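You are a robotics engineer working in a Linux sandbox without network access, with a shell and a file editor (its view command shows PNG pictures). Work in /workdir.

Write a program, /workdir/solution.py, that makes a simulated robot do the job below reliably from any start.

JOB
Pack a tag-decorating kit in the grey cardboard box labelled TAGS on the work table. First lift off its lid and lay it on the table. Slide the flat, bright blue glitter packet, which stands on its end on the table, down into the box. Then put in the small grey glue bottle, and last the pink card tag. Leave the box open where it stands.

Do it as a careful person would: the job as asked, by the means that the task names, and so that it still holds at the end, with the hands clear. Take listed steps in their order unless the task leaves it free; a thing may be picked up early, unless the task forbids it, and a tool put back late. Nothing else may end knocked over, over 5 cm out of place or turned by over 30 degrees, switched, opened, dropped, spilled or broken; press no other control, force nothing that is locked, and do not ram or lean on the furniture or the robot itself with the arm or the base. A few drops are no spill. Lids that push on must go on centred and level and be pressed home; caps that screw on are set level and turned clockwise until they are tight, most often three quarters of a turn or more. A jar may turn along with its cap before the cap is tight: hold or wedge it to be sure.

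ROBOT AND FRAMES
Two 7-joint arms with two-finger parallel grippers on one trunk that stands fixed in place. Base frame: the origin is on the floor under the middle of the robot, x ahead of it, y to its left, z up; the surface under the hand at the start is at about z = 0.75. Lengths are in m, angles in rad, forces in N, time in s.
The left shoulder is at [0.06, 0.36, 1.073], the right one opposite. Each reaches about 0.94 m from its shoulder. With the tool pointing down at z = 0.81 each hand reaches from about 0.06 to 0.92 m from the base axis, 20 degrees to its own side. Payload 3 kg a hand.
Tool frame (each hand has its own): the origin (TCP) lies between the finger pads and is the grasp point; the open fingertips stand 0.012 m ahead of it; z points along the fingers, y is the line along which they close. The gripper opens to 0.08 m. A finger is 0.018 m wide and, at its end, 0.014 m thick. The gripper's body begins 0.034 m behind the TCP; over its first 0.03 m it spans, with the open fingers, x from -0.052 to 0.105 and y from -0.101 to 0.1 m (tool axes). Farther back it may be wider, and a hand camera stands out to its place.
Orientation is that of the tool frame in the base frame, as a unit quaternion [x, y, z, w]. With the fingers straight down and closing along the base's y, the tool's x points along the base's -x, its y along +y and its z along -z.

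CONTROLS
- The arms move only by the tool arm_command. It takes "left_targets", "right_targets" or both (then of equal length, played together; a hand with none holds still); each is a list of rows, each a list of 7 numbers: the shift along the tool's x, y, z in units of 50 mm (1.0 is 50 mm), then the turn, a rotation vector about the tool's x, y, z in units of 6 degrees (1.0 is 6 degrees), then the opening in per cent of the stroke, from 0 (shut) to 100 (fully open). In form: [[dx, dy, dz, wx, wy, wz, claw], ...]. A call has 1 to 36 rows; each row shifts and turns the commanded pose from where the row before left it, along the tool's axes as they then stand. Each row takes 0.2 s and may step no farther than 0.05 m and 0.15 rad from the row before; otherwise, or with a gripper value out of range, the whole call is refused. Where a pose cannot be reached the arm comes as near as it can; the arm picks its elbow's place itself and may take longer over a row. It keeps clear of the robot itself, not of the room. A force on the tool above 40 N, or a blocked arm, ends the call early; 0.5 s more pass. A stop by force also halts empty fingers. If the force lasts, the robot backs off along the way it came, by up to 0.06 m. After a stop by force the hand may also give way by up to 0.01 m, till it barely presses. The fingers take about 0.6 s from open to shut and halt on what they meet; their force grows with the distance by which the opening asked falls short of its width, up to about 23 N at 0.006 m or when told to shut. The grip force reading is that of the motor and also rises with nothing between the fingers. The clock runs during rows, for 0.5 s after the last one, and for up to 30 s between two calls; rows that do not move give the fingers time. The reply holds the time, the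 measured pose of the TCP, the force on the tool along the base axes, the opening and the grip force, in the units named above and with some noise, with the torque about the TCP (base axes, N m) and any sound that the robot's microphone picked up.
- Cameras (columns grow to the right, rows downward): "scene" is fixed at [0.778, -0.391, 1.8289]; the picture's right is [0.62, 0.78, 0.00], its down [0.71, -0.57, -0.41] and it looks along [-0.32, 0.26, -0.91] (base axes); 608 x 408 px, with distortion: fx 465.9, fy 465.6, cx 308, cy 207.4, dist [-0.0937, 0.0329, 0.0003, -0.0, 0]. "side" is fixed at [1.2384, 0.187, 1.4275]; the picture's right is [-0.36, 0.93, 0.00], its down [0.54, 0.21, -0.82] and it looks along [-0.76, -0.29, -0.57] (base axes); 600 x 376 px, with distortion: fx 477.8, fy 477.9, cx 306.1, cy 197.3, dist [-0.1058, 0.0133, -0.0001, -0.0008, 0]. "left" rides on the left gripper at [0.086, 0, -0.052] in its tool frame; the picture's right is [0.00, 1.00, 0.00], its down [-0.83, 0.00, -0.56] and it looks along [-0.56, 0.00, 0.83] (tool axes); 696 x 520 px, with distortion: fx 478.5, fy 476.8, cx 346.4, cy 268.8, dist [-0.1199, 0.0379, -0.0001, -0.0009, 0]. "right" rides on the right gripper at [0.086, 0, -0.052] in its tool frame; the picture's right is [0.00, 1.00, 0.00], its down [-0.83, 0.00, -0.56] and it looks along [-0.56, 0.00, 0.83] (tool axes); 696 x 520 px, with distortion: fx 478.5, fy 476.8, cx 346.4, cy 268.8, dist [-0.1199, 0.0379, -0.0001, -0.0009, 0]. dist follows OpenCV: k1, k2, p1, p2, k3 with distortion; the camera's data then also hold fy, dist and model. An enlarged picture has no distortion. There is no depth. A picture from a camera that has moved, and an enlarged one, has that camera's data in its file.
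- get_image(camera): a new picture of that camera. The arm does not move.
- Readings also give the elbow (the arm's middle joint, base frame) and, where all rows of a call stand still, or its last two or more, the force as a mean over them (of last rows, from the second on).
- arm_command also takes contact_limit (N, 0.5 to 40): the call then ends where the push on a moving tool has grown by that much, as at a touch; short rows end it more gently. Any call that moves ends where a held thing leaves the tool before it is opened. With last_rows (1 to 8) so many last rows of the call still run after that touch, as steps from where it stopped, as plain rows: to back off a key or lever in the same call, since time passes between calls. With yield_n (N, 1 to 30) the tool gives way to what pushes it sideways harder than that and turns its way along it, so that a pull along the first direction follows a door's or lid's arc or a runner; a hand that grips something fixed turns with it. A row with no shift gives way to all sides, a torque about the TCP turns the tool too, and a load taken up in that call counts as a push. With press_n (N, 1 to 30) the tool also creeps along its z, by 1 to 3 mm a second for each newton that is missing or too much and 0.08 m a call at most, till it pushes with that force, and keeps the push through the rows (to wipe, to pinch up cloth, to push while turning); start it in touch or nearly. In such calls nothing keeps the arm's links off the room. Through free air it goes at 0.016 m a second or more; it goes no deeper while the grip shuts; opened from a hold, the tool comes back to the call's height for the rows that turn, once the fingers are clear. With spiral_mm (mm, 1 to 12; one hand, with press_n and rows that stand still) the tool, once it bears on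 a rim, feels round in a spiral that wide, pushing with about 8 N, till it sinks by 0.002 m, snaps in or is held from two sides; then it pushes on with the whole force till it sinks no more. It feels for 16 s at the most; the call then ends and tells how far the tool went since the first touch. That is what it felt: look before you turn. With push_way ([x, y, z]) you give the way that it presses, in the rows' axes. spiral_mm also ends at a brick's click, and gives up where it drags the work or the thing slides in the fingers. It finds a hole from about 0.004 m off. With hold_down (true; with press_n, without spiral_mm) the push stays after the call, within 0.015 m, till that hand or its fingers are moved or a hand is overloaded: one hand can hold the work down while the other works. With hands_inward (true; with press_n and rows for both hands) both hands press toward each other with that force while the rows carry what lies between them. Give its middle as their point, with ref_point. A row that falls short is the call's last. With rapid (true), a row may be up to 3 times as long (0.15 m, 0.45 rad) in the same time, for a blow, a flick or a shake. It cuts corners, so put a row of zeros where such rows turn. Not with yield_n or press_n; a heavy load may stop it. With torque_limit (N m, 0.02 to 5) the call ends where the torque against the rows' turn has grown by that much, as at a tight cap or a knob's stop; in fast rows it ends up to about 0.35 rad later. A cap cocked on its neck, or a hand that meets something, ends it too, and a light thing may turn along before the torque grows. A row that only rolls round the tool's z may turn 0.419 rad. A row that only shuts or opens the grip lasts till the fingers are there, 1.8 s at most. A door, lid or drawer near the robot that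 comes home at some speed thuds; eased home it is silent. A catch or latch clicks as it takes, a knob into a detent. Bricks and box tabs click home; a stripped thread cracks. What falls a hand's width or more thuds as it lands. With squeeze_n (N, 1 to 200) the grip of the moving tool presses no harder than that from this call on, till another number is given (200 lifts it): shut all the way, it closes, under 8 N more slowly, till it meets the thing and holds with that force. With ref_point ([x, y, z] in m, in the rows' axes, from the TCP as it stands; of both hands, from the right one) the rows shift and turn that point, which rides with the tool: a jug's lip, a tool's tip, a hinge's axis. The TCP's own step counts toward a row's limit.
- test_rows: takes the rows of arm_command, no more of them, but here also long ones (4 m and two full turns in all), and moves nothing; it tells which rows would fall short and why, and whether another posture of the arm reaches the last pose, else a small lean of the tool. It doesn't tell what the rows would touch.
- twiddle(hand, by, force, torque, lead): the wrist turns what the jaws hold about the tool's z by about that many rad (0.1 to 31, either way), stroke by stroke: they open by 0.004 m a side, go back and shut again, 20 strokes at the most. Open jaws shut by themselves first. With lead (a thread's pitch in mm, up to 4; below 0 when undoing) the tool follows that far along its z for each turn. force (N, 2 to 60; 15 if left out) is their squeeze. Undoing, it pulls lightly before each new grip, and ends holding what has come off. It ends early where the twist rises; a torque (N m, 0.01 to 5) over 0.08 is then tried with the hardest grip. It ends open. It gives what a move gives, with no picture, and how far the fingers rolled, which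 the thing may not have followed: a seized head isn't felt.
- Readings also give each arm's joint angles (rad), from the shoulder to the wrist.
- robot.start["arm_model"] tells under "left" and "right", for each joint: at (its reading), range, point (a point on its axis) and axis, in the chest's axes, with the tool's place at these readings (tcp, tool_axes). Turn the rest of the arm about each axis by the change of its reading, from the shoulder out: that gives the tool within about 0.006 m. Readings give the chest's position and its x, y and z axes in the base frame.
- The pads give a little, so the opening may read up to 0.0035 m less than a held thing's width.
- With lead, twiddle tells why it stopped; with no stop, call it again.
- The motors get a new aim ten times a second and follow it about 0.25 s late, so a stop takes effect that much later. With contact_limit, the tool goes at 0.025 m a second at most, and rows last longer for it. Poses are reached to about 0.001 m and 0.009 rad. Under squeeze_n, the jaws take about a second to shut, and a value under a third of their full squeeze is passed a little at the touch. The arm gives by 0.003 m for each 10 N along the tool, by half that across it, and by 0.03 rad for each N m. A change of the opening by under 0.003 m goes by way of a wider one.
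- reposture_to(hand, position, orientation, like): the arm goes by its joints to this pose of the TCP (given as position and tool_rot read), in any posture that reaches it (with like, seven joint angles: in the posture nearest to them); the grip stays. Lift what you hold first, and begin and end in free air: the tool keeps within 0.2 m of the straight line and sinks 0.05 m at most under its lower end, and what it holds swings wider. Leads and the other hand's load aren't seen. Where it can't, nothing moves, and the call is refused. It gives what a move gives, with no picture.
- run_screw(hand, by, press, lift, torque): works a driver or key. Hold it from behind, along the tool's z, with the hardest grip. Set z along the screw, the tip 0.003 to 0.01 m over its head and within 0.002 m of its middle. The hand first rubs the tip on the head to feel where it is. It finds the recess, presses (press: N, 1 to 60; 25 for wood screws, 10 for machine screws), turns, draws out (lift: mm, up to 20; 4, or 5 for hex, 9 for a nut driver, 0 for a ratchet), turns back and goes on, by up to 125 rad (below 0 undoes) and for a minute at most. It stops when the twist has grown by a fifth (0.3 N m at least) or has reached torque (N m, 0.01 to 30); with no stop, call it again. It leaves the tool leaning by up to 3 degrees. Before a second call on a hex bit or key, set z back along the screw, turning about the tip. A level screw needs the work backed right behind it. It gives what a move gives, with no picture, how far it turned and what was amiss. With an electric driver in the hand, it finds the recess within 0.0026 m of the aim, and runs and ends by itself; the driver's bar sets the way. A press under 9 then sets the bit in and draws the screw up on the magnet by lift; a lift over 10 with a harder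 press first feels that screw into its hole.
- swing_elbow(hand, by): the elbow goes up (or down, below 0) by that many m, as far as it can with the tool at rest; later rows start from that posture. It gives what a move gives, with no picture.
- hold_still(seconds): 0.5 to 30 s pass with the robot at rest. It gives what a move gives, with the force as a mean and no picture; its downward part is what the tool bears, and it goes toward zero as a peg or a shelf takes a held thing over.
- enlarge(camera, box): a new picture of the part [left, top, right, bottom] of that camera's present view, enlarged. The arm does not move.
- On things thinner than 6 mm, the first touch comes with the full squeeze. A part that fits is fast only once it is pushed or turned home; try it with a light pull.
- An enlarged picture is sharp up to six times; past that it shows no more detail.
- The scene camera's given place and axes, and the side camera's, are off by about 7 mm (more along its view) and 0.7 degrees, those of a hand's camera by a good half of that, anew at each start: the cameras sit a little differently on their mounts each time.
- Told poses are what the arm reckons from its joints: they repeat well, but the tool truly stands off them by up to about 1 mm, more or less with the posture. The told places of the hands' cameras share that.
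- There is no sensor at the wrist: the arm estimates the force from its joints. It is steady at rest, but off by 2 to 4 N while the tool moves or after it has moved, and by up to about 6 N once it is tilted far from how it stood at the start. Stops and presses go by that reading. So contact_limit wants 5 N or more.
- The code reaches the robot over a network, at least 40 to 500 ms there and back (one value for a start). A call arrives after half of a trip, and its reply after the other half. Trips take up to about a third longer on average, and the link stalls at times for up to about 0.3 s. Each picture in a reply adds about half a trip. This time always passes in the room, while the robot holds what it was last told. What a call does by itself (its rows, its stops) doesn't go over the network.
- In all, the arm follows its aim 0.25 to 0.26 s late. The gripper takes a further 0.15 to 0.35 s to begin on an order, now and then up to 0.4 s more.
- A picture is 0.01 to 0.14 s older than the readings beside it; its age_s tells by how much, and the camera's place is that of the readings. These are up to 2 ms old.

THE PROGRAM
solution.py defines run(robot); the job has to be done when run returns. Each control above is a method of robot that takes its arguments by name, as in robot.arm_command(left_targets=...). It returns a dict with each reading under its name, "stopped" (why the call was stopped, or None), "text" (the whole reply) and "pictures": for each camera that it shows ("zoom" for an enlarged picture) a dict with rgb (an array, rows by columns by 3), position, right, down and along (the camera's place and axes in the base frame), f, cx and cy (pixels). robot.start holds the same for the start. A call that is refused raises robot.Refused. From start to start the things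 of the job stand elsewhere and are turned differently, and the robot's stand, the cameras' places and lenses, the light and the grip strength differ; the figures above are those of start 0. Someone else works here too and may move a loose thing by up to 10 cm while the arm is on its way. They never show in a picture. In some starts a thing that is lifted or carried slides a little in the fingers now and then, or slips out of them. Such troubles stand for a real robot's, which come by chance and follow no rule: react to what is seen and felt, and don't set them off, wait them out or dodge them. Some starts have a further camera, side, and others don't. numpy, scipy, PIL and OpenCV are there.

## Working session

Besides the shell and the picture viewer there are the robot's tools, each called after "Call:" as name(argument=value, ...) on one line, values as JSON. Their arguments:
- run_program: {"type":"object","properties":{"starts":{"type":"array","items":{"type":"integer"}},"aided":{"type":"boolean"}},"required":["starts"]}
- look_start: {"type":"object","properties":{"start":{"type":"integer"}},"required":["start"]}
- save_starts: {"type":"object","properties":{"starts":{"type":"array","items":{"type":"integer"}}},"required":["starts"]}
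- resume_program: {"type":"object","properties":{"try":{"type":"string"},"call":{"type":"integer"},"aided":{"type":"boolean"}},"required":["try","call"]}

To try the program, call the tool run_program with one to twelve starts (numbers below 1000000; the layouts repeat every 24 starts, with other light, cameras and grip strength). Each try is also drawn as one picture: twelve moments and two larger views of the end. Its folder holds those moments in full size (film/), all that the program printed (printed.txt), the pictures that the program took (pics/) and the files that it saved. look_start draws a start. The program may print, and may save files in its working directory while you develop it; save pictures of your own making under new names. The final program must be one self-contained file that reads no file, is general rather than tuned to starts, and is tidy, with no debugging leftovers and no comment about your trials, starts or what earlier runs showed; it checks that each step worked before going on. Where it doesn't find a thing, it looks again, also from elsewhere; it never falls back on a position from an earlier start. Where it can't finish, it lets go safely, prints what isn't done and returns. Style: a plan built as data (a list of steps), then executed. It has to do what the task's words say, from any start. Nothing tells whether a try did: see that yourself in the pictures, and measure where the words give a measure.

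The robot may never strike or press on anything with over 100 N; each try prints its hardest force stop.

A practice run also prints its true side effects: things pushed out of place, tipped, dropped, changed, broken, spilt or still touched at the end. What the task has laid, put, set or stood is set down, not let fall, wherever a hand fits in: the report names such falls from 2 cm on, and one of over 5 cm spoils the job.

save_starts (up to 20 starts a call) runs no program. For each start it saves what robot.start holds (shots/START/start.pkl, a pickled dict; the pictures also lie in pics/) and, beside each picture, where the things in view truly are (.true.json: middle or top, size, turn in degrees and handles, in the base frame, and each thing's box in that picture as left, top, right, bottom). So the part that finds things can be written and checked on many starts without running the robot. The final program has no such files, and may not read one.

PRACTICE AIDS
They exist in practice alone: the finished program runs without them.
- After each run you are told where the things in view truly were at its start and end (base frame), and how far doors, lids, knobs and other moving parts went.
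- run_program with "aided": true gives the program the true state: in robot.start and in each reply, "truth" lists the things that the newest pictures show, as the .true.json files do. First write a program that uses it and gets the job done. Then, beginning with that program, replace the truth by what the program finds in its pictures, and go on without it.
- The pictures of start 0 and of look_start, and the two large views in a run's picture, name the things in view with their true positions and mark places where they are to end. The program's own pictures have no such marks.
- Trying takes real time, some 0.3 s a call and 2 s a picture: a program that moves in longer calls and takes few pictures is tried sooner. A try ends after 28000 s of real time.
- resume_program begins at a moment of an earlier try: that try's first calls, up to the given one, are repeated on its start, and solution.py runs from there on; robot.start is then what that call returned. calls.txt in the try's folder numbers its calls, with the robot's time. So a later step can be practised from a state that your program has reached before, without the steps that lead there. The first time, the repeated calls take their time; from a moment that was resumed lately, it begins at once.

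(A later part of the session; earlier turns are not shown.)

```bash
cd /workdir && cat src/b_arms.py
```

```text
# ---------------------------------------------------------------- the hands

SIDE = {"left": 1, "right": -1}
OTHER = {"left": "right", "right": "left"}
SHOULDER = {hand: vec(0.06, 0.36 * side, 1.073) for hand, side in SIDE.items()}
WRIST, FINGERTIP = vec(0, 0, -0.207), 0.012
CAMERA_AT, CAMERA_WAY = vec(0.086, 0, -0.052), vec(-0.56, 0, 0.83)
STROKE = 0.08
TRAVEL = TABLE + 0.28  # a held thing passes over the box at this height of the tool
GUARDED = TABLE + 0.17  # below this height a hand comes down ready to stop at a touch

PALM = np.vstack([shell((0.032, 0.101, 0.033), (0, 0, -0.067)), shell((0.01, 0.02, 0.02), (-0.042, 0, -0.054))])
HAND_BODY = np.vstack([PALM, shell((0.02, 0.02, 0.02), CAMERA_AT),
                       shell((0.05, 0.05, 0.03), (0, 0, -0.13), pitch=0.02), lathe((0.09, -0.17), (0.1, -0.22))])


def fingers(opening, margin=0.0):
    """Points on each of the two fingers, in the tool frame."""
    finger = np.array([(x, opening / 2 + y, z)
                       for z in np.linspace(FINGERTIP + margin, -0.036, 7)
                       for x in np.linspace(-1, 1, 3) * (0.0105 + margin)
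                       for y in np.linspace(-margin, np.interp(z, (-0.02, FINGERTIP), (0.027, 0.015)) + margin, 3)])
    return [finger * (1, side, 1) for side in (-1, 1)]


@functools.lru_cache(maxsize=None)
def hand_points(opening):
    return np.vstack([HAND_BODY, *fingers(opening)])


def tool(position, yaw, pitch=0.0, roll=0.0):
    """A tool pose; with all angles zero the fingers point down and the camera is on the robot's side."""
    return frame(position, Rotation.from_euler("ZYX", [yaw, np.pi + pitch, roll]).as_matrix())


def easy_yaw(hand, pose):
    """The yaw at which the last joint of the wrist is in the middle of its range."""
    return bearing(apply(pose, WRIST) - SHOULDER[hand]) - SIDE[hand] * 45 * DEG


def stance(hand, pose):
    """The pose as position, yaw, pitch and roll, with the yaw that the wrist would take."""
    easy = easy_yaw(hand, pose)
    return vec(*place(pose), easy + wrap(bearing(-pose[:3, 0]) - easy),
               np.arcsin(np.clip(pose[2, 0], -1, 1)), np.arctan2(-pose[2, 1], -pose[2, 2]))


def spare_reach(hand, pose):
    arm = SHOULDER[hand] - apply(pose, WRIST)
    along = arm @ pose[:3, 2]
    return 0.719 - np.hypot(along, np.linalg.norm(arm - along * pose[:3, 2]) - 0.088)


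def strain(hand, pose):
    """A cost that grows as the arm nears the end of its reach or of its wrist's range."""
    twist = abs(stance(hand, pose)[3] - easy_yaw(hand, pose))
    return tightness(spare_reach(hand, pose), 0.014, 0.07) + tightness(164 * DEG - twist, 18 * DEG, 90 * DEG)


def overhead(hand, pose):
    """The pose raised to the height of travel, and drawn in if that is out of reach."""
    pose = shifted(pose, UP * max(TRAVEL - pose[2, 3], 0))
    inward = heading(bearing(SHOULDER[hand] - place(pose)))
    for _ in range(30):
        if spare_reach(hand, pose) < 0.01:
            pose = shifted(pose, 0.005 * inward)
    return pose


def parked(hand):
    return tool((0.5, 0.6 * SIDE[hand], TABLE + 0.42), 0)


class Arms:
    """Drives both arms by poses in the base frame."""

    def __init__(self, robot):
        self.robot = robot
        self.reading = robot.start
        self.aim = {hand: self.pose(hand) for hand in HANDS}
        self.claw = {hand: STROKE for hand in HANDS}
        self.load = {hand: None for hand in HANDS}

    def pose(self, hand):
        return frame(self.reading[hand + "_position"], Rotation.from_quat(self.reading[hand + "_tool_rot"]).as_matrix())

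    def opening(self, hand):
        return self.reading[hand + "_opening"]

    def force(self, hand):
        return np.array(self.reading[hand + "_ft_force"])

    def rows(self, paths, step, turn):
        """Rows that lead each hand through its list of poses, all hands in time with each other."""
        stances = {hand: np.array([stance(hand, pose) for pose in [self.aim[hand], *path]])
                   for hand, path in paths.items()}
        needs = [np.maximum(np.linalg.norm(legs[:, :3], axis=1) / step, abs(legs[:, 3:]).sum(1) / turn)
                 for legs in (np.diff(line, axis=0) for line in stances.values())]
        counts = np.maximum(np.ceil(np.max(needs, axis=0)), 1).astype(int)
        rows = {}
        for hand, line in stances.items():
            poses = [self.aim[hand]] + [tool(s[:3], *s[3:]) for a, b, count in zip(line, line[1:], counts)
                                        for s in np.linspace(a, b, count + 1)[1:]]
            moves = [inverse(a) @ b for a, b in zip(poses, poses[1:])]
            rows[hand] = [vec(*place(move) / 0.05, *Rotation.from_matrix(move[:3, :3]).as_rotvec() / (6 * DEG),
                              np.clip(100 * self.claw[hand] / STROKE, 0, 100)).tolist() for move in moves]
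        return rows

    def can_follow(self, paths):
        rows = self.rows(paths, 0.2, 0.6)
        text = self.robot.test_rows(**{hand + "_targets": rows[hand][:36] for hand in rows})["text"]
        return "fall short" not in text

    def send(self, paths, step=0.04, turn=0.14, braced=False, **options):
        """Run the paths; gives the reason if the robot stopped early. Braced hands stay short of their aim."""
        rows = self.rows({hand: [*path, path[-1]] for hand, path in paths.items()}, step, turn)
        for first in range(0, len(next(iter(rows.values()))), 36):
            targets = {hand + "_targets": rows[hand][first:first + 36] for hand in rows}
            self.reading = self.robot.arm_command(**targets, **options)
            if self.reading["stopped"]:
                break
        for hand, path in paths.items():
            self.aim[hand] = self.reckon_aim(hand, path[-1], braced)
            if "left the tool" in (self.reading["stopped"] or ""):
                self.load[hand] = None
        return self.reading["stopped"]

    def reckon_aim(self, hand, goal, braced):
        """The pose that the arm is now commanded to, from which the next rows start."""
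        pose = self.pose(hand)
        if self.reading["stopped"] or apart(pose, goal) > 0.012:
            return pose
        if braced:
            return goal
        aim = between(goal, pose, 0.25)
        return frame(place(pose), aim[:3, :3]) if apart(pose, goal) > 0.002 else aim

    def move(self, paths, **options):
        """Run the paths through free air."""
        stopped = self.send(paths, **options)
        if stopped:
            raise Trouble(stopped)
        for hand, path in paths.items():
            if apart(self.pose(hand), path[-1]) > 0.012:
                raise Trouble(f"the {hand} hand fell short of its goal")

    def shift(self, hand, by, **options):
        self.move({hand: [shifted(self.aim[hand], by)]}, **options)

    def feel(self, hand, by, limit=6):
        """Go straight on slowly until something is touched; gives how much of the way was left."""
        goal = shifted(self.aim[hand], by)
        end = place(self.pose(hand)) + by
        self.send({hand: [goal]}, step=0.02, braced=True, contact_limit=limit)
        return (end - place(self.pose(hand))) @ by / np.linalg.norm(by)

    def ease(self, hand):
        """Take the push off what the hand has come down on."""
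        self.move({hand: [shifted(self.aim[hand], UP * (self.pose(hand)[2, 3] + 0.001 - self.aim[hand][2, 3]))]})

    def trim(self, hand, goal, within=0.0007):
        """Bring the measured pose onto a goal that is close by."""
        for _ in range(3):
            if apart(self.pose(hand), goal) > within or angle_between(self.pose(hand), goal) > 10 * within:
                self.move({hand: [goal @ inverse(self.pose(hand)) @ self.aim[hand]]}, step=0.01, turn=0.06)

    def grip(self, hand, opening, **options):
        self.claw[hand] = opening
        self.send({hand: [self.aim[hand]]}, **options)

    def route(self, hand, goal):
        start = self.aim[hand]
        if apart(start, goal) < 0.015 and angle_between(start, goal) < 10 * DEG:
            return [goal]
        return [overhead(hand, start), overhead(hand, goal), goal]

    def park(self, *hands):
        for hand in hands:
            if apart(self.aim[hand], parked(hand)) > 0.02:
                self.move({hand: self.route(hand, parked(hand))})

    def travel(self, hand, goal, alone=True):
        """Go up, across and down to the goal, with the other hand out of the way."""
        if alone:
            self.park(OTHER[hand])
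        path = self.route(hand, goal)
        pace = dict(step=0.03, turn=0.1) if self.load[hand] else {}
        depth = GUARDED - goal[2, 3]
        if depth > 0 and len(path) > 1:
            self.move({hand: path[:-1] + [shifted(goal, UP * depth)]}, **pace)
            self.move({hand: [goal]}, contact_limit=12)
        else:
            self.move({hand: path}, **pace)
```

```bash
cd /workdir && cat src/c_scene.py
```

```text
# ---------------------------------------------------------------- the table and what stands on it

CROWDED = 4.0


class Table:
    """The table's near edge, and how much bare wood there is around each place."""
    CELL = 0.0025
    GRID = np.stack(np.broadcast_arrays(np.arange(0.2, 1.0, CELL)[:, None], np.arange(-0.9, 0.7, CELL), TABLE), -1)

    def __init__(self, views, bodies):
        self.views = views
        framed, shown, wooden, papered, hue = np.zeros((5, *self.GRID.shape[:2]))
        for view in views:
            pixels = view.project(self.GRID)
            clear = sample(view.without(bodies).open, pixels) > 0.99
            wood = clear & (sample(view.colour("wood"), pixels) > 0.4)
            framed += sample(view.open, pixels) > 0.99
            shown += clear
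            wooden += wood
            papered += clear & ~wood & (sample(view.colour("paper"), pixels) > 0.5)
            hue += wood * sample(off_wood(*view.hues()[:2]).astype(np.float32), pixels)
        self.edge, self.inward = self.find_edge(hue, wooden)
        self.to_clutter = self.distances((framed == 0) | (wooden < 0.5 * shown))
        self.to_objects = self.distances((framed == 0) | (wooden + papered < 0.5 * shown))

    def distances(self, covered):
        patches = cv2.morphologyEx(np.uint8(covered & (self.inside(self.GRID) > 0.01)), cv2.MORPH_OPEN, np.ones((4, 4)))
        return distance_transform_edt(patches == 0) * self.CELL

    def lookup(self, image, points, stride=1):
        cells = (np.asarray(points)[..., :2] - self.GRID[0, 0, :2]) / (self.CELL * stride)
        return map_coordinates(image, np.moveaxis(cells, -1, 0), order=1, mode="nearest")

    def find_edge(self, hue, weight):
        """The line across which the mean hue steps from the floor's wood to the table's."""
        depths, across = np.arange(0.22, 0.62, 0.001), np.arange(-0.5, 0.5, 0.005)
        lines = []
        for slant in np.arange(-8, 8.1, 0.25) * DEG:
            points = depths[:, None, None] * heading(slant) + across[:, None] * heading(slant + np.pi / 2)
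            counts = self.lookup(weight, points).sum(1)
            profile = uniform_filter1d(self.lookup(hue, points).sum(1) / (counts + 20), 9)
            rise = (profile[10:] - profile[:-10]) * (np.minimum(counts[10:], counts[:-10]) > 60)
            lines.append((rise.max(), depths[rise.argmax() + 5], slant))
        rise, edge, slant = max(lines)
        if rise < 0.02:
            raise Trouble("the table's edge is not seen")
        return edge, slant

    def spot(self, inside, across):
        return (self.edge + inside) * heading(self.inward) + across * heading(self.inward + np.pi / 2) + TABLE * UP

    def inside(self, points):
        return np.asarray(points) @ heading(self.inward) - self.edge

    def room(self, points):
        return self.lookup(self.to_clutter, points)

    def crowding(self, points):
        """A cost for a hand that comes low over clutter of unknown height, which is anything but flat paper."""
        lowest = points[self.lookup(self.to_objects, points) < 0.012, 2].min(initial=np.inf)
        return CROWDED * ramp(lowest - TABLE, 0.11, 0.07)

    def is_fixture(self, shape, pose):
        """Whether this has lain among the clutter from the first and only looks like the thing."""
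        spot = place(pose)[None, None]
        shown = [sample(view.colour(shape.colour), view.project(spot)).item() for view in self.views]
        return self.room(spot).item() == 0 and sum(shown) > 1


SWEEPS = (  # pairs of tool poses, left and right, from which the whole table is seen
    [(tool((0.47, left, 1.22), 0, 12 * DEG), tool((0.47, right, 1.22), 0, 12 * DEG))
     for left, right in ((0.1, -0.52), (0.42, -0.2))],
    [(tool((0.58, left, 1.15), -80 * DEG, 20 * DEG), tool((0.58, right, 1.15), 80 * DEG, 20 * DEG))
     for left, right in ((0.0, -0.55), (0.25, -0.3), (0.5, -0.05))],
)
CALIBRATION = ((-85, 0.3, 10), (0, 0.36, 20), (85, 0.3, 10))  # turn, distance and pitch of each look


class Scene:
    """Finds the things with the hands' cameras and remembers where they are."""

    def __init__(self, robot, arms):
        self.robot, self.arms = robot, arms
        self.cameras = {hand: Camera() for hand in HANDS}
        self.poses = {}
        self.views = []
        self.table = None

    def snap(self, hand):
        view = View(self.robot.get_image(camera=hand)["pictures"][hand], self.cameras[hand])
        margin = 0.002 if self.cameras[hand].mount.any() else 0.005
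        view = view.without(apply(self.arms.pose(hand), finger) for finger in fingers(self.arms.opening(hand), margin))
        self.views = self.views[-19:] + [view]
        return view

    def obstacles(self, *besides):
        return [(shape, pose) for shape, pose in self.poses.items() if shape not in besides]

    def gap(self, points, *besides):
        """The least distance from the points to the known things other than those named."""
        return min([shape.distance(pose, points).min() for shape, pose in self.obstacles(*besides)], default=1.0)

    def unblocked(self, view, shape, pose):
        """The view with the things masked that stand in front of this one."""
        def distance(other):
            return np.linalg.norm((place(other) - place(view.eye))[:2])
        flat = pose[2, 3] < TABLE + 0.02
        return view.without(other.corners(at) for other, at in self.obstacles(shape)
                            if at[2, 3] > TABLE + 0.02 and (flat or distance(at) < distance(pose)))

    def follow(self, views, shape, guess=None):
        """Update a thing's pose from views of the place where it was; tells whether it was seen."""
        guess = self.poses[shape] if guess is None else guess
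        views = [self.unblocked(view, shape, guess) for view in views]
        best = fit(views, shape, guess)
        if best.match < 0.8 or best.seen < 0.35:
            found = [fit(views, shape, sighting.pose) for view in views for sighting in search(view, shape)[:3]]
            better = [s for s in found if s.seen > 0.6 and s.merit > best.merit + 0.05 and apart(s.pose, guess) < 0.15]
            best = max(better, key=lambda sighting: sighting.merit, default=best)
        if best.good:
            self.poses[shape] = shape.alike(best.pose, guess)
        return best.good

    def look(self, hand, spot, turn=0.0, distance=0.28, pitch=20 * DEG):
        """Take a picture of a spot, from as near to the wished direction as the arm allows."""
        for back, share in itertools.product((0, 0.1, 0.2), np.linspace(1, 0, 11)):
            pose = tool((0, 0, 0), bearing(spot - SHOULDER[hand]) + turn * share,
                        pitch * share - (1 - share) * (10 * DEG + back))
            pose = shifted(pose, spot - apply(pose, CAMERA_AT + (distance + back) * CAMERA_WAY))
            if strain(hand, pose) < 1.2 and pose[2, 3] > GUARDED:
                self.arms.travel(hand, pose)
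                return self.snap(hand)
        raise Trouble("a place is too far away to look at")

    def nearer_hand(self, spot):
        hand = "left" if spot[1] > 0.05 else "right"
        return OTHER[hand] if self.arms.load[hand] else hand

    def inspect(self, shape, guess):
        """Look at a thing from close by, if need be from a second side."""
        spot = place(guess)
        hand = self.nearer_hand(spot)
        return any(self.follow([self.look(hand, spot, turn * SIDE[hand])], shape, guess) for turn in (0, -80 * DEG))

    def sweep(self, stations):
        views = []
        for goals in stations:
            self.arms.move({hand: [overhead(hand, self.arms.aim[hand]), goal] for hand, goal in zip(HANDS, goals)})
            views += [self.snap(hand) for hand in HANDS]
        return views

    def plausible(self, shape, pose):
        """Whether a sighting is within reach, and neither in the box nor part of the clutter."""
        spot = place(pose)
        boxed = shape is not BOX and BOX in self.poses and BOX.distance(self.poses[BOX], spot) == 0
        fixed = self.table is not None and self.table.is_fixture(shape, pose)
        return min(np.linalg.norm(spot - at) for at in SHOULDER.values()) < 0.88 and not boxed and not fixed

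    def guesses(self, views, shape):
        """Different places where the thing may be, the likeliest first."""
        sightings = sorted((s for view in views for s in search(view, shape) if s.match > 0.5 and s.seen > 0.3),
                           key=lambda s: -s.merit - 0.1 * abs(s.pose[2, 2]))
        poses = []
        for sighting in sightings:
            if all(apart(sighting.pose, pose) > 0.05 for pose in poses) and self.plausible(shape, sighting.pose):
                poses.append(sighting.pose)
        return poses[:3]

    def finds(self, shape, views=()):
        """Look for a thing: where it was, where these views suggest, or else anywhere on the table."""
        if shape in self.poses and self.inspect(shape, self.poses[shape]):
            return True
        self.poses.pop(shape, None)
        return any(self.inspect(shape, guess) for stations in ([], *SWEEPS)
                   for guess in self.guesses(self.sweep(stations) or views, shape))

    def locate(self, shape, views=()):
        if not self.finds(shape, views):
            raise Trouble(f"the {shape.name} is not found")

    def recall(self, shape):
        """A thing's pose as last seen; it is looked for if it was lost from view."""
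        if shape not in self.poses:
            self.locate(shape)
        return self.poses[shape]

    def calibrate(self, hand, shape, guess):
        """Learn how the camera sits on the hand by looking at one thing from three sides; tells whether that worked."""
        camera = self.cameras[hand]
        views = [self.unblocked(self.look(hand, place(guess), turn * DEG, distance, pitch * DEG), shape, guess)
                 for turn, distance, pitch in CALIBRATION]
        sighting = fit(views, shape, guess, camera=camera, reaches=(16, 20, 12, 8, 5, 3, 3))
        agreed = sighting.match > 0.8 and sighting.seen > 0.6 and np.all(abs(camera.mount) < 4 * MOUNT_ERROR)
        if agreed:
            self.poses[shape] = sighting.pose
        else:
            camera.mount = np.zeros(6)
        return agreed
```

```bash
cd /workdir && sed -n 1,430p src/d_steps.py
```

```text
class Job:
    """Everything that the steps share."""

    def __init__(self, robot):
        self.arms = Arms(robot)
        self.scene = Scene(robot, self.arms)
        self.packed = {}  # each thing's place in the box's frame, once it is on its way there
        self.released = set()  # the things that were let go in the box


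def attempt(job, action):
    """Run an action; gives its result, or None if it met trouble of any kind."""
    try:
        return action(job)
    except Exception as trouble:
        print(f"{type(trouble).__name__}: {trouble}")
        return None


def cheapest(options, complaint, accept=lambda choice: True, tries=12):
    """The accepted choice of least cost among (cost, choice) pairs."""
    for cost, choice in sorted(options, key=lambda option: option[0])[:tries]:
        if np.isfinite(cost) and accept(choice):
            return choice
    raise Trouble(complaint)


# ---------------------------------------------------------------- looking over the table

THINGS = (SHUT_BOX, TAG, PACKET, BOTTLE)


def survey(job):
    scene, views = job.scene, []
    for stations in SWEEPS:
        views += scene.sweep(stations)
        for camera in scene.cameras.values():
            learn_cast(camera, [view for view in views if view.camera is camera])
        marks = [(shape, guess) for shape in (SHUT_BOX, TAG) for guess in scene.guesses(views, shape)]
        scene.poses = dict(reversed(marks))
        for hand, camera in scene.cameras.items():
            for shape, guess in sorted(marks, key=lambda mark: (mark[1] is not scene.poses[mark[0]],
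                                                                abs(mark[1][1, 3] - SHOULDER[hand][1]))):
                if camera.mount.any() or scene.calibrate(hand, shape, guess):
                    break
        if all(camera.mount.any() for camera in scene.cameras.values()):
            break
    else:
        raise Trouble("neither the box nor the tag is seen well")
    for shape in THINGS:
        scene.locate(shape, views)
    scene.table = Table(scene.views, [apply(pose, cuboid(shape.half + 0.008)) for shape, pose in scene.obstacles()])


def surveyed(job):
    return job.scene.table is not None and all(shape in job.scene.poses for shape in THINGS)


# ---------------------------------------------------------------- the lid
# It is wider than a gripper opens, so it is clamped between the fingertips of both hands. A hold is
# [x, y, z of the lid's middle, bearing of the left hand, half span, left tilt, right tilt].

LID_OPENING = 0.044
LID_CONTACT = vec(-0.009, 0, FINGERTIP)
LID_PRELOAD = 0.003
LID_BEARINGS = (30 * DEG, 150 * DEG)
LID_TILTS = vec(18, 25, 32, 40, 48, 56) * DEG
LID_CARRY = TABLE + 0.22


def holding(hold, hand):
    outward = hold[3] + (np.pi if hand == "right" else 0)
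    pose = tool((0, 0, 0), outward + np.pi, -hold[5 + HANDS.index(hand)])
    return shifted(pose, hold[:3] + hold[4] * heading(outward) - apply(pose, LID_CONTACT))


def changed(hold, wider=0.0, higher=0.0):
    return hold + vec(0, 0, higher, 0, wider, 0, 0)


def hold_paths(*holds):
    return {hand: [holding(hold, hand) for hold in holds] for hand in HANDS}


def lid_pose(hold):
    return frame(hold[:3], UP * (hold[3] + (0 if hold[4] > LID.half[:2].mean() else np.pi / 2)))


def lid_hold_at(box, quarter, tilts):
    """The hold across the lid's length or, a quarter turn on, across its width."""
    axis = (bearing(box[:3, 0]) + quarter * np.pi / 2) % np.pi
    return vec(*apply(box, LID_SEAT), axis, LID.half[quarter], *tilts)


def lid_pickups(scene):
    """Ways to take hold of the lid, with their costs."""
    box, points = scene.poses[SHUT_BOX], hand_points(LID_OPENING)

    def cost(hand, quarter, tilt):
        hold = lid_hold_at(box, quarter, (tilt, tilt))
        poses = [holding(changed(hold, wider, higher), hand) for wider, higher in ((0, 0), (0.02, 0), (0, 0.08))]
        gap = min(scene.gap(apply(pose, points), SHUT_BOX) for pose in poses)
        return max(strain(hand, pose) for pose in poses) + tightness(gap, 0.006, 0.02) + tilt

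    for quarter, tilts in itertools.product((0, 1), itertools.product(LID_TILTS, repeat=2)):
        hold = lid_hold_at(box, quarter, tilts)
        if LID_BEARINGS[0] <= hold[3] <= LID_BEARINGS[1]:
            yield sum(cost(hand, quarter, tilt) for hand, tilt in zip(HANDS, tilts)) + 0.5 * quarter, hold


def lid_place_cost(scene, hold, pickup):
    """How poor a place for the lid is: it wants bare wood, room for both hands and a free way for the tag."""
    table, pose = scene.table, lid_pose(hold)
    rim = apply(pose, LID_RIM)
    cost = (tightness(table.inside(rim).min(), 0.012, 0.04) + tightness(table.room(rim).min(), 0.006, 0.02)
            + tightness(scene.gap(rim), 0.015, 0.06) + 0.5 * abs(hold[3] - pickup[3]))
    if not np.isfinite(cost) or scene.gap(hold[None, :3]) < LID.half[1]:
        return np.inf
    for hand in HANDS:
        grip = holding(changed(hold, 0.008), hand)
        points = apply(grip, LID_HAND)
        cost += strain(hand, grip) + tightness(scene.gap(points, TAG), 0.016, 0.04) + 2 * table.crowding(points)
    tag = place(scene.poses[TAG])
    ways = (np.linspace(tag, table.spot(STAGING, across), 20) for across in (0.05, 0.1, 0.15, 0.2, 0.25))
    return cost + 3 * min(ramp(min(LID.distance(pose, way).min(), scene.gap(way[-1:], TAG, BOTTLE, PACKET)), 0.08, 0.02)
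                          for way in ways)


LID_RIM = shell((*LID.half[:2], 0), (0, 0, -0.008), pitch=0.012)
LID_HAND = hand_points(LID_OPENING)


def lid_places(scene, pickup):
    for inside, across, axis in itertools.product(np.arange(0.06, 0.4, 0.02), np.arange(-0.36, 0.37, 0.02),
                                                  np.linspace(*LID_BEARINGS, 9)):
        middle = scene.table.spot(inside, across) + UP * LID.half[2]
        hold = vec(*middle, axis, pickup[4], LID_TILTS[0], LID_TILTS[0])
        yield lid_place_cost(scene, hold, pickup), hold


def carry(start, end):
    """Holds in short steps from one to the other, at the height of carrying."""
    start, end = (changed(hold, higher=LID_CARRY - hold[2]) for hold in (start, end))
    count = max(np.linalg.norm((end - start)[:3]) / 0.015, abs(end - start)[3:].max() / 0.04)
    return np.linspace(start, end, int(count) + 2)


def lid_place(job, pickup, lead_in):
    """The best place for the lid that both arms can carry it to."""
    def reachable(hold):
        way = carry(pickup, hold)
        return (all(np.isfinite(strain(hand, holding(step, hand))) for step in way for hand in HANDS)
                and job.arms.can_follow(hold_paths(*lead_in, *way[np.linspace(0, len(way) - 1, 5).astype(int)], hold)))
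    return cheapest(lid_places(job.scene, pickup), "there is no room for the lid", reachable, tries=40)


def straddle_lid(job):
    """Bring the hands to either side of the lid; gives the hold and the place for the lid."""
    arms, scene = job.arms, job.scene
    for _ in range(3):
        arms.park(*HANDS)
        arms.claw.update(dict.fromkeys(HANDS, LID_OPENING))
        hold = cheapest(lid_pickups(scene), "the lid is out of reach",
                        lambda hold: arms.can_follow(hold_paths(changed(hold, 0.06, 0.14), hold)), tries=30)
        above = changed(hold, 0.06, 0.14)
        goal = lid_place(job, hold, [above, hold])
        arms.move({hand: [overhead(hand, holding(above, hand))] for hand in HANDS})
        for higher, guard in ((0.05, {}), (0, dict(contact_limit=12))):
            arms.move(hold_paths(changed(hold, 0.02, higher)), **guard)
            if not scene.follow([scene.snap(hand) for hand in HANDS], SHUT_BOX):
                raise Trouble("the box is no longer where it was")
            before, hold = hold, lid_hold_at(scene.poses[SHUT_BOX], int(hold[4] < LID.half[0]), hold[5:])
            if np.linalg.norm((hold - before)[:3]) > 0.01 or abs(hold[3] - before[3]) > 5 * DEG:
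                break
        else:
            return hold, goal
    raise Trouble("the box keeps moving")


def clamp_lid(arms, hold):
    """Close both hands on the lid until they are felt to press; gives the preload."""
    def squeeze():
        return (arms.force("left") - arms.force("right")) @ heading(hold[3]) / 2
    arms.move(hold_paths(changed(hold, 0.008)), step=0.01)
    arms.move(hold_paths(changed(hold, 0.004)), step=0.002)
    loose = squeeze()
    for preload in LID_PRELOAD + vec(0, 0.001, 0.002):
        arms.move(hold_paths(changed(hold, -preload)), step=0.002, braced=True)
        if squeeze() - loose > 6:
            return preload
    raise Trouble("the lid is not felt between the hands")


def place_is_free(job, hold, goal):
    """From over the lid's place, look whether anything has been put there meanwhile."""
    scene = job.scene
    lid = apply(lid_pose(hold), cuboid(LID.half + 0.003))
    views = [scene.snap(hand).without([lid]) for hand in HANDS]
    for shape in (BOX, PACKET, BOTTLE, TAG):
        if apart(scene.poses[shape], lid_pose(goal)) < 0.35:
            scene.follow(views, shape)
    return np.isfinite(lid_place_cost(scene, goal, hold))


def lay_lid(job):
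    """Lift the lid off and lay it on the table, or back on the box if no place stays free."""
    arms, scene = job.arms, job.scene
    if BOX in scene.poses:
        raise Trouble("the lid is off the box but is not seen on the table")
    scene.recall(SHUT_BOX)
    pickup, goal = straddle_lid(job)
    preload = clamp_lid(arms, pickup)

    def bring(*holds, step=0.02):
        arms.move(hold_paths(*(changed(hold, -preload) for hold in holds)), step=step, braced=True)
        return holds[-1]
    hold = bring(changed(pickup, higher=0.03), step=0.005)
    scene.poses[BOX] = scene.poses.pop(SHUT_BOX)
    for changes_left in (2, 1, 0):
        hold = bring(*carry(hold, goal))
        if place_is_free(job, hold, goal):
            scene.poses[LID] = lid_pose(goal)
            break
        goal = attempt(job, lambda job: lid_place(job, hold, [])) if changes_left else None
        if goal is None:
            goal = pickup
            bring(*carry(hold, goal))
            break
    bring(changed(goal, higher=0.025))
    bring(goal, step=0.004)
    arms.move(hold_paths(changed(goal, 0.012, 0.002)), step=0.004)
    clear = TRAVEL + 0.01 - goal[2]
    arms.move(hold_paths(changed(goal, 0.012, 0.05), changed(goal, 0.02, clear - 0.08), changed(goal, 0.06, clear)),
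              step=0.03)


def lid_lies(job):
    scene = job.scene
    if LID in scene.poses and scene.inspect(LID, scene.poses[LID]):
        return True
    scene.poses.pop(LID, None)
    if BOX in scene.poses:
        box = scene.poses.pop(BOX)
        view = scene.look(scene.nearer_hand(place(box)), place(box))
        shut = fit([view], SHUT_BOX, box).merit > fit([view], BOX, box).merit
        scene.poses[SHUT_BOX if shut else BOX] = box
    if SHUT_BOX in scene.poses:
        scene.locate(SHUT_BOX)
        return False
    scene.locate(LID)
    return True


# ---------------------------------------------------------------- putting things into the box
# The packet stands across the box toward one end; the bottle and the tag share the other end.

BOX_FLOOR, BOX_RIM, BOX_WALL = TABLE + 0.004, TABLE + 2 * BOX.half[2], 0.003
SLOTS = {PACKET: (-0.021, 0, 90), BOTTLE: (0.033, 0.018, 90), TAG: (0.036, -0.005, 0)}  # along, across, degrees


@dataclass(eq=False)
class Load:
    """A thing in a hand: its pose in the tool frame and its width between the fingers."""
    shape: Shape
    pose: np.ndarray
    width: float


def slots(job, shape):
    """Where the thing may stand in the box's frame, given what is in there already."""
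    along, across, turn = SLOTS[shape]
    others = {other: slot for other, slot in job.packed.items() if other is not shape}
    ends = [-np.sign(others[PACKET][0, 3])] if PACKET in others else (-1, 1)
    sides = [np.sign(others[BOTTLE][1, 3])] if BOTTLE in others else (-1, 1)
    height = BOX_FLOOR + shape.half[2] - TABLE - BOX.half[2]
    return [frame((along * end, across * side, height), UP * (turn + half) * DEG) @ frame(turn=(0, flip, 0))
            for end, side, half, flip in itertools.product(ends, sides, (0, 180), (0, np.pi))]


def stowings(job, hand, load):
    """Tool poses that stand the held thing in the box, with their costs."""
    box = job.scene.poses[BOX]
    for slot in slots(job, load.shape):
        pose = box @ slot @ inverse(load.pose)
        if abs(load.pose[1, 1]) > 0.9 and pose[2, 2] < -np.cos((25 if load.shape is TAG else 10) * DEG):
            cost = max(strain(hand, pose), strain(hand, shifted(pose, UP * 0.15)))
            change = stance(hand, pose) - stance(hand, job.arms.aim[hand])
            yield cost + 0.1 * abs(change[3]) + 2 * min(np.hypot(*change[:2]), 0.05), (slot, pose)


def stowing_cost(job, hand, load):
    return min((cost for cost, _ in stowings(job, hand, load)), default=np.inf)


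SAGGED = vec(1e-4, 1e-4, 0.004, 0.001, 0.001, 0.003)
SWIVELLED = vec(0.006, 0.001, 0.004, 0.01, 0.15, 0.02)


def see_load(job, hand, view):
    """Measure how the thing sits in the fingers; tells whether it was seen. It may have sagged or swivelled."""
    load, grip = job.arms.load[hand], job.arms.pose(hand)
    best = fit([view], load.shape, grip @ load.pose, SAGGED)
    for turn, slip in itertools.product(vec(0, -8, 8, -20, 20, -35, 35) * DEG, (0, 0.008)):
        if best.match > 0.85:
            break
        sighting = fit([view], load.shape, grip @ frame((0, 0, slip), (0, turn, 0)) @ load.pose, SWIVELLED, grip)
        best = sighting if sighting.match > best.match + 0.15 and sighting.good else best
    if best.good:
        load.pose = inverse(grip) @ best.pose
    return best.good


def line_up(job, hand, aside):
    """Hold the thing just over its place in the box, going by a look at both; gives the final tool pose."""
    arms, scene = job.arms, job.scene
    load = arms.load[hand]
    for looks in range(6):
        slot, pose = cheapest(stowings(job, hand, load), f"the {load.shape.name} cannot be put in as it is held")
        job.packed[load.shape] = slot
        above = shifted(pose, UP * (BOX_RIM - BOX_FLOOR + 0.015) + aside * scene.poses[BOX][:3, 1])
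        if looks and apart(arms.pose(hand), above) < 0.003 and angle_between(arms.pose(hand), above) < 2 * DEG:
            arms.trim(hand, above)
            return pose
        arms.travel(hand, above)
        view = scene.snap(hand)
        if load.shape is not TAG:
            see_load(job, hand, view)
        held = apply(arms.pose(hand) @ load.pose, cuboid(load.shape.half + 0.002))
        if not scene.follow([view.without([held])], BOX):
            scene.locate(BOX)
    raise Trouble(f"the {load.shape.name} does not line up with the box")


def stow(job, hand):
    """Lower the held thing into the box until it stands or the hand meets the rim, and let go."""
    arms = job.arms
    load, stops = arms.load[hand], []
    for aside in (0, 0.002, -0.002, 0.004, -0.004):
        if load.shape is TAG:
            show_tag(job, hand)
        pose = line_up(job, hand, aside)
        over_rim = apply(pose, PALM[abs(PALM[:, 1]) < BOX.half[0] + 0.02])[:, 2].min() - BOX_RIM
        way = arms.pose(hand)[2, 3] - pose[2, 3] + min(over_rim, 0)
        left = arms.feel(hand, -UP * (way + 0.003))
        if not arms.load[hand]:
            raise Trouble(f"the {load.shape.name} slipped out of the fingers")
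        on_another = left < 0.045 and any(abs(left - stop) < 0.004 for stop in stops)
        if left < 0.012 or on_another:
            break
        stops.append(left)
        arms.shift(hand, UP * (way + 0.003 - left), step=0.01)
    else:
        raise Trouble(f"the {load.shape.name} catches on the way in")
    arms.ease(hand)
    job.released.add(load.shape)
    let_go(job, hand, load.width + 0.005)


def let_go(job, hand, opening):
    arms = job.arms
    arms.load[hand] = None
    arms.grip(hand, min(opening, STROKE))
    arms.shift(hand, -0.07 * arms.aim[hand][:3, 2], step=0.01)


def in_box(job, shape):
    """Look down into the box for the thing. One that was not let go there is first looked for on the table."""
    scene = job.scene
    if any(job.arms.load.values()) or (shape not in job.released and scene.finds(shape)):
        return False
    for turn, aside in ((0, 0), (80, 0.025), (-80, -0.025)):
        box = scene.recall(BOX)
        slot = job.packed.get(shape, np.eye(4))
        spot = apply(box, (slot[0, 3], aside, BOX.half[2]))
        view = scene.look(scene.nearer_hand(spot), spot, turn * DEG, 0.22, 34 * DEG)
        if not scene.follow([view], BOX):
            scene.locate(BOX)
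            continue
        mouth = view.cover(apply(scene.poses[BOX], cuboid(vec(*BOX.half[:2] - 2 * BOX_WALL, 0), (0, 0, BOX.half[2]))))
        if shown_inside(view, shape, mouth):
            return True
    job.released.discard(shape)
    return False


def shown_inside(view, shape, mouth):
    colour = view.colour("pale" if shape is BOTTLE else shape.colour)
    patch = cv2.morphologyEx(np.uint8((colour > 0.5) & mouth), cv2.MORPH_OPEN, np.ones((3, 3)))
    return patch.sum() > {PACKET: 3000, BOTTLE: 250, TAG: 300}[shape]


# ---------------------------------------------------------------- the packet and the bottle
# Each hold is a cost, the grasp's height on the thing's axis, its depth under the side that the hand leans to
# (None: on the axis), and the hand's pitch to the axis. Slanted holds stand a fallen thing up; the
# last ones only lay it where that can be done.

HOLDS = {
    PACKET: [(0, 0.0495, None, 0), (0.3, 0.0545, None, 0), (0.6, 0.0545, 0.02, 0), (0.6, 0.0545, 0.051, 0)]
            + [(1 + (abs(pitch) > 50), 0.038, 0.016, pitch) for pitch in (-65, -45, -25, 25, 45, 65)]
            + [(4, height, 0.012, pitch) for height in (0, 0.035) for pitch in (-90, 90)],
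    BOTTLE: [(0, 0.0445, None, 0), (1, 0.038, None, 25), (1, 0.038, None, -25), (1, 0.038, None, 45),
             (1, 0.037, 0.01, -45), (1.3, 0.037, 0.01, -55), (2, 0.002, 0.009, 68)]
            + [(4, height, 0.01, pitch) for height in (-0.033, -0.008, 0.035) for pitch in (-110, -90, -70, 90)],
}
TIPS = {  # how each thing may be set down, in degrees about its x and y axes
    PACKET: [(0, 0), (180, 0), (90, 0), (-90, 0), (0, 90), (0, -90)],
    BOTTLE: [(0, 0), (0, 90), (0, -90)],
    TAG: [(50, 0), (-50, 0), (130, 0), (-130, 0)],
}
HOVER = 0.042


@dataclass(eq=False)
class Grasp:
    hand: str
    pose: np.ndarray
    opening: float
    load: Load

    @property
    def hover(self):
        return self.pose @ frame((0, 0, -HOVER))


def grips(shape, pose):
    """Tool poses that grasp the thing with the jaws closing level, as (cost, pose, load)."""
    spins = turns(24, 2 * np.pi) if shape is BOTTLE else turns(4, 2 * np.pi) + turns(4, 2 * np.pi, (np.pi, 0, 0))
    for spin, (cost, height, depth, pitch) in itertools.product(spins, HOLDS[shape]):
```

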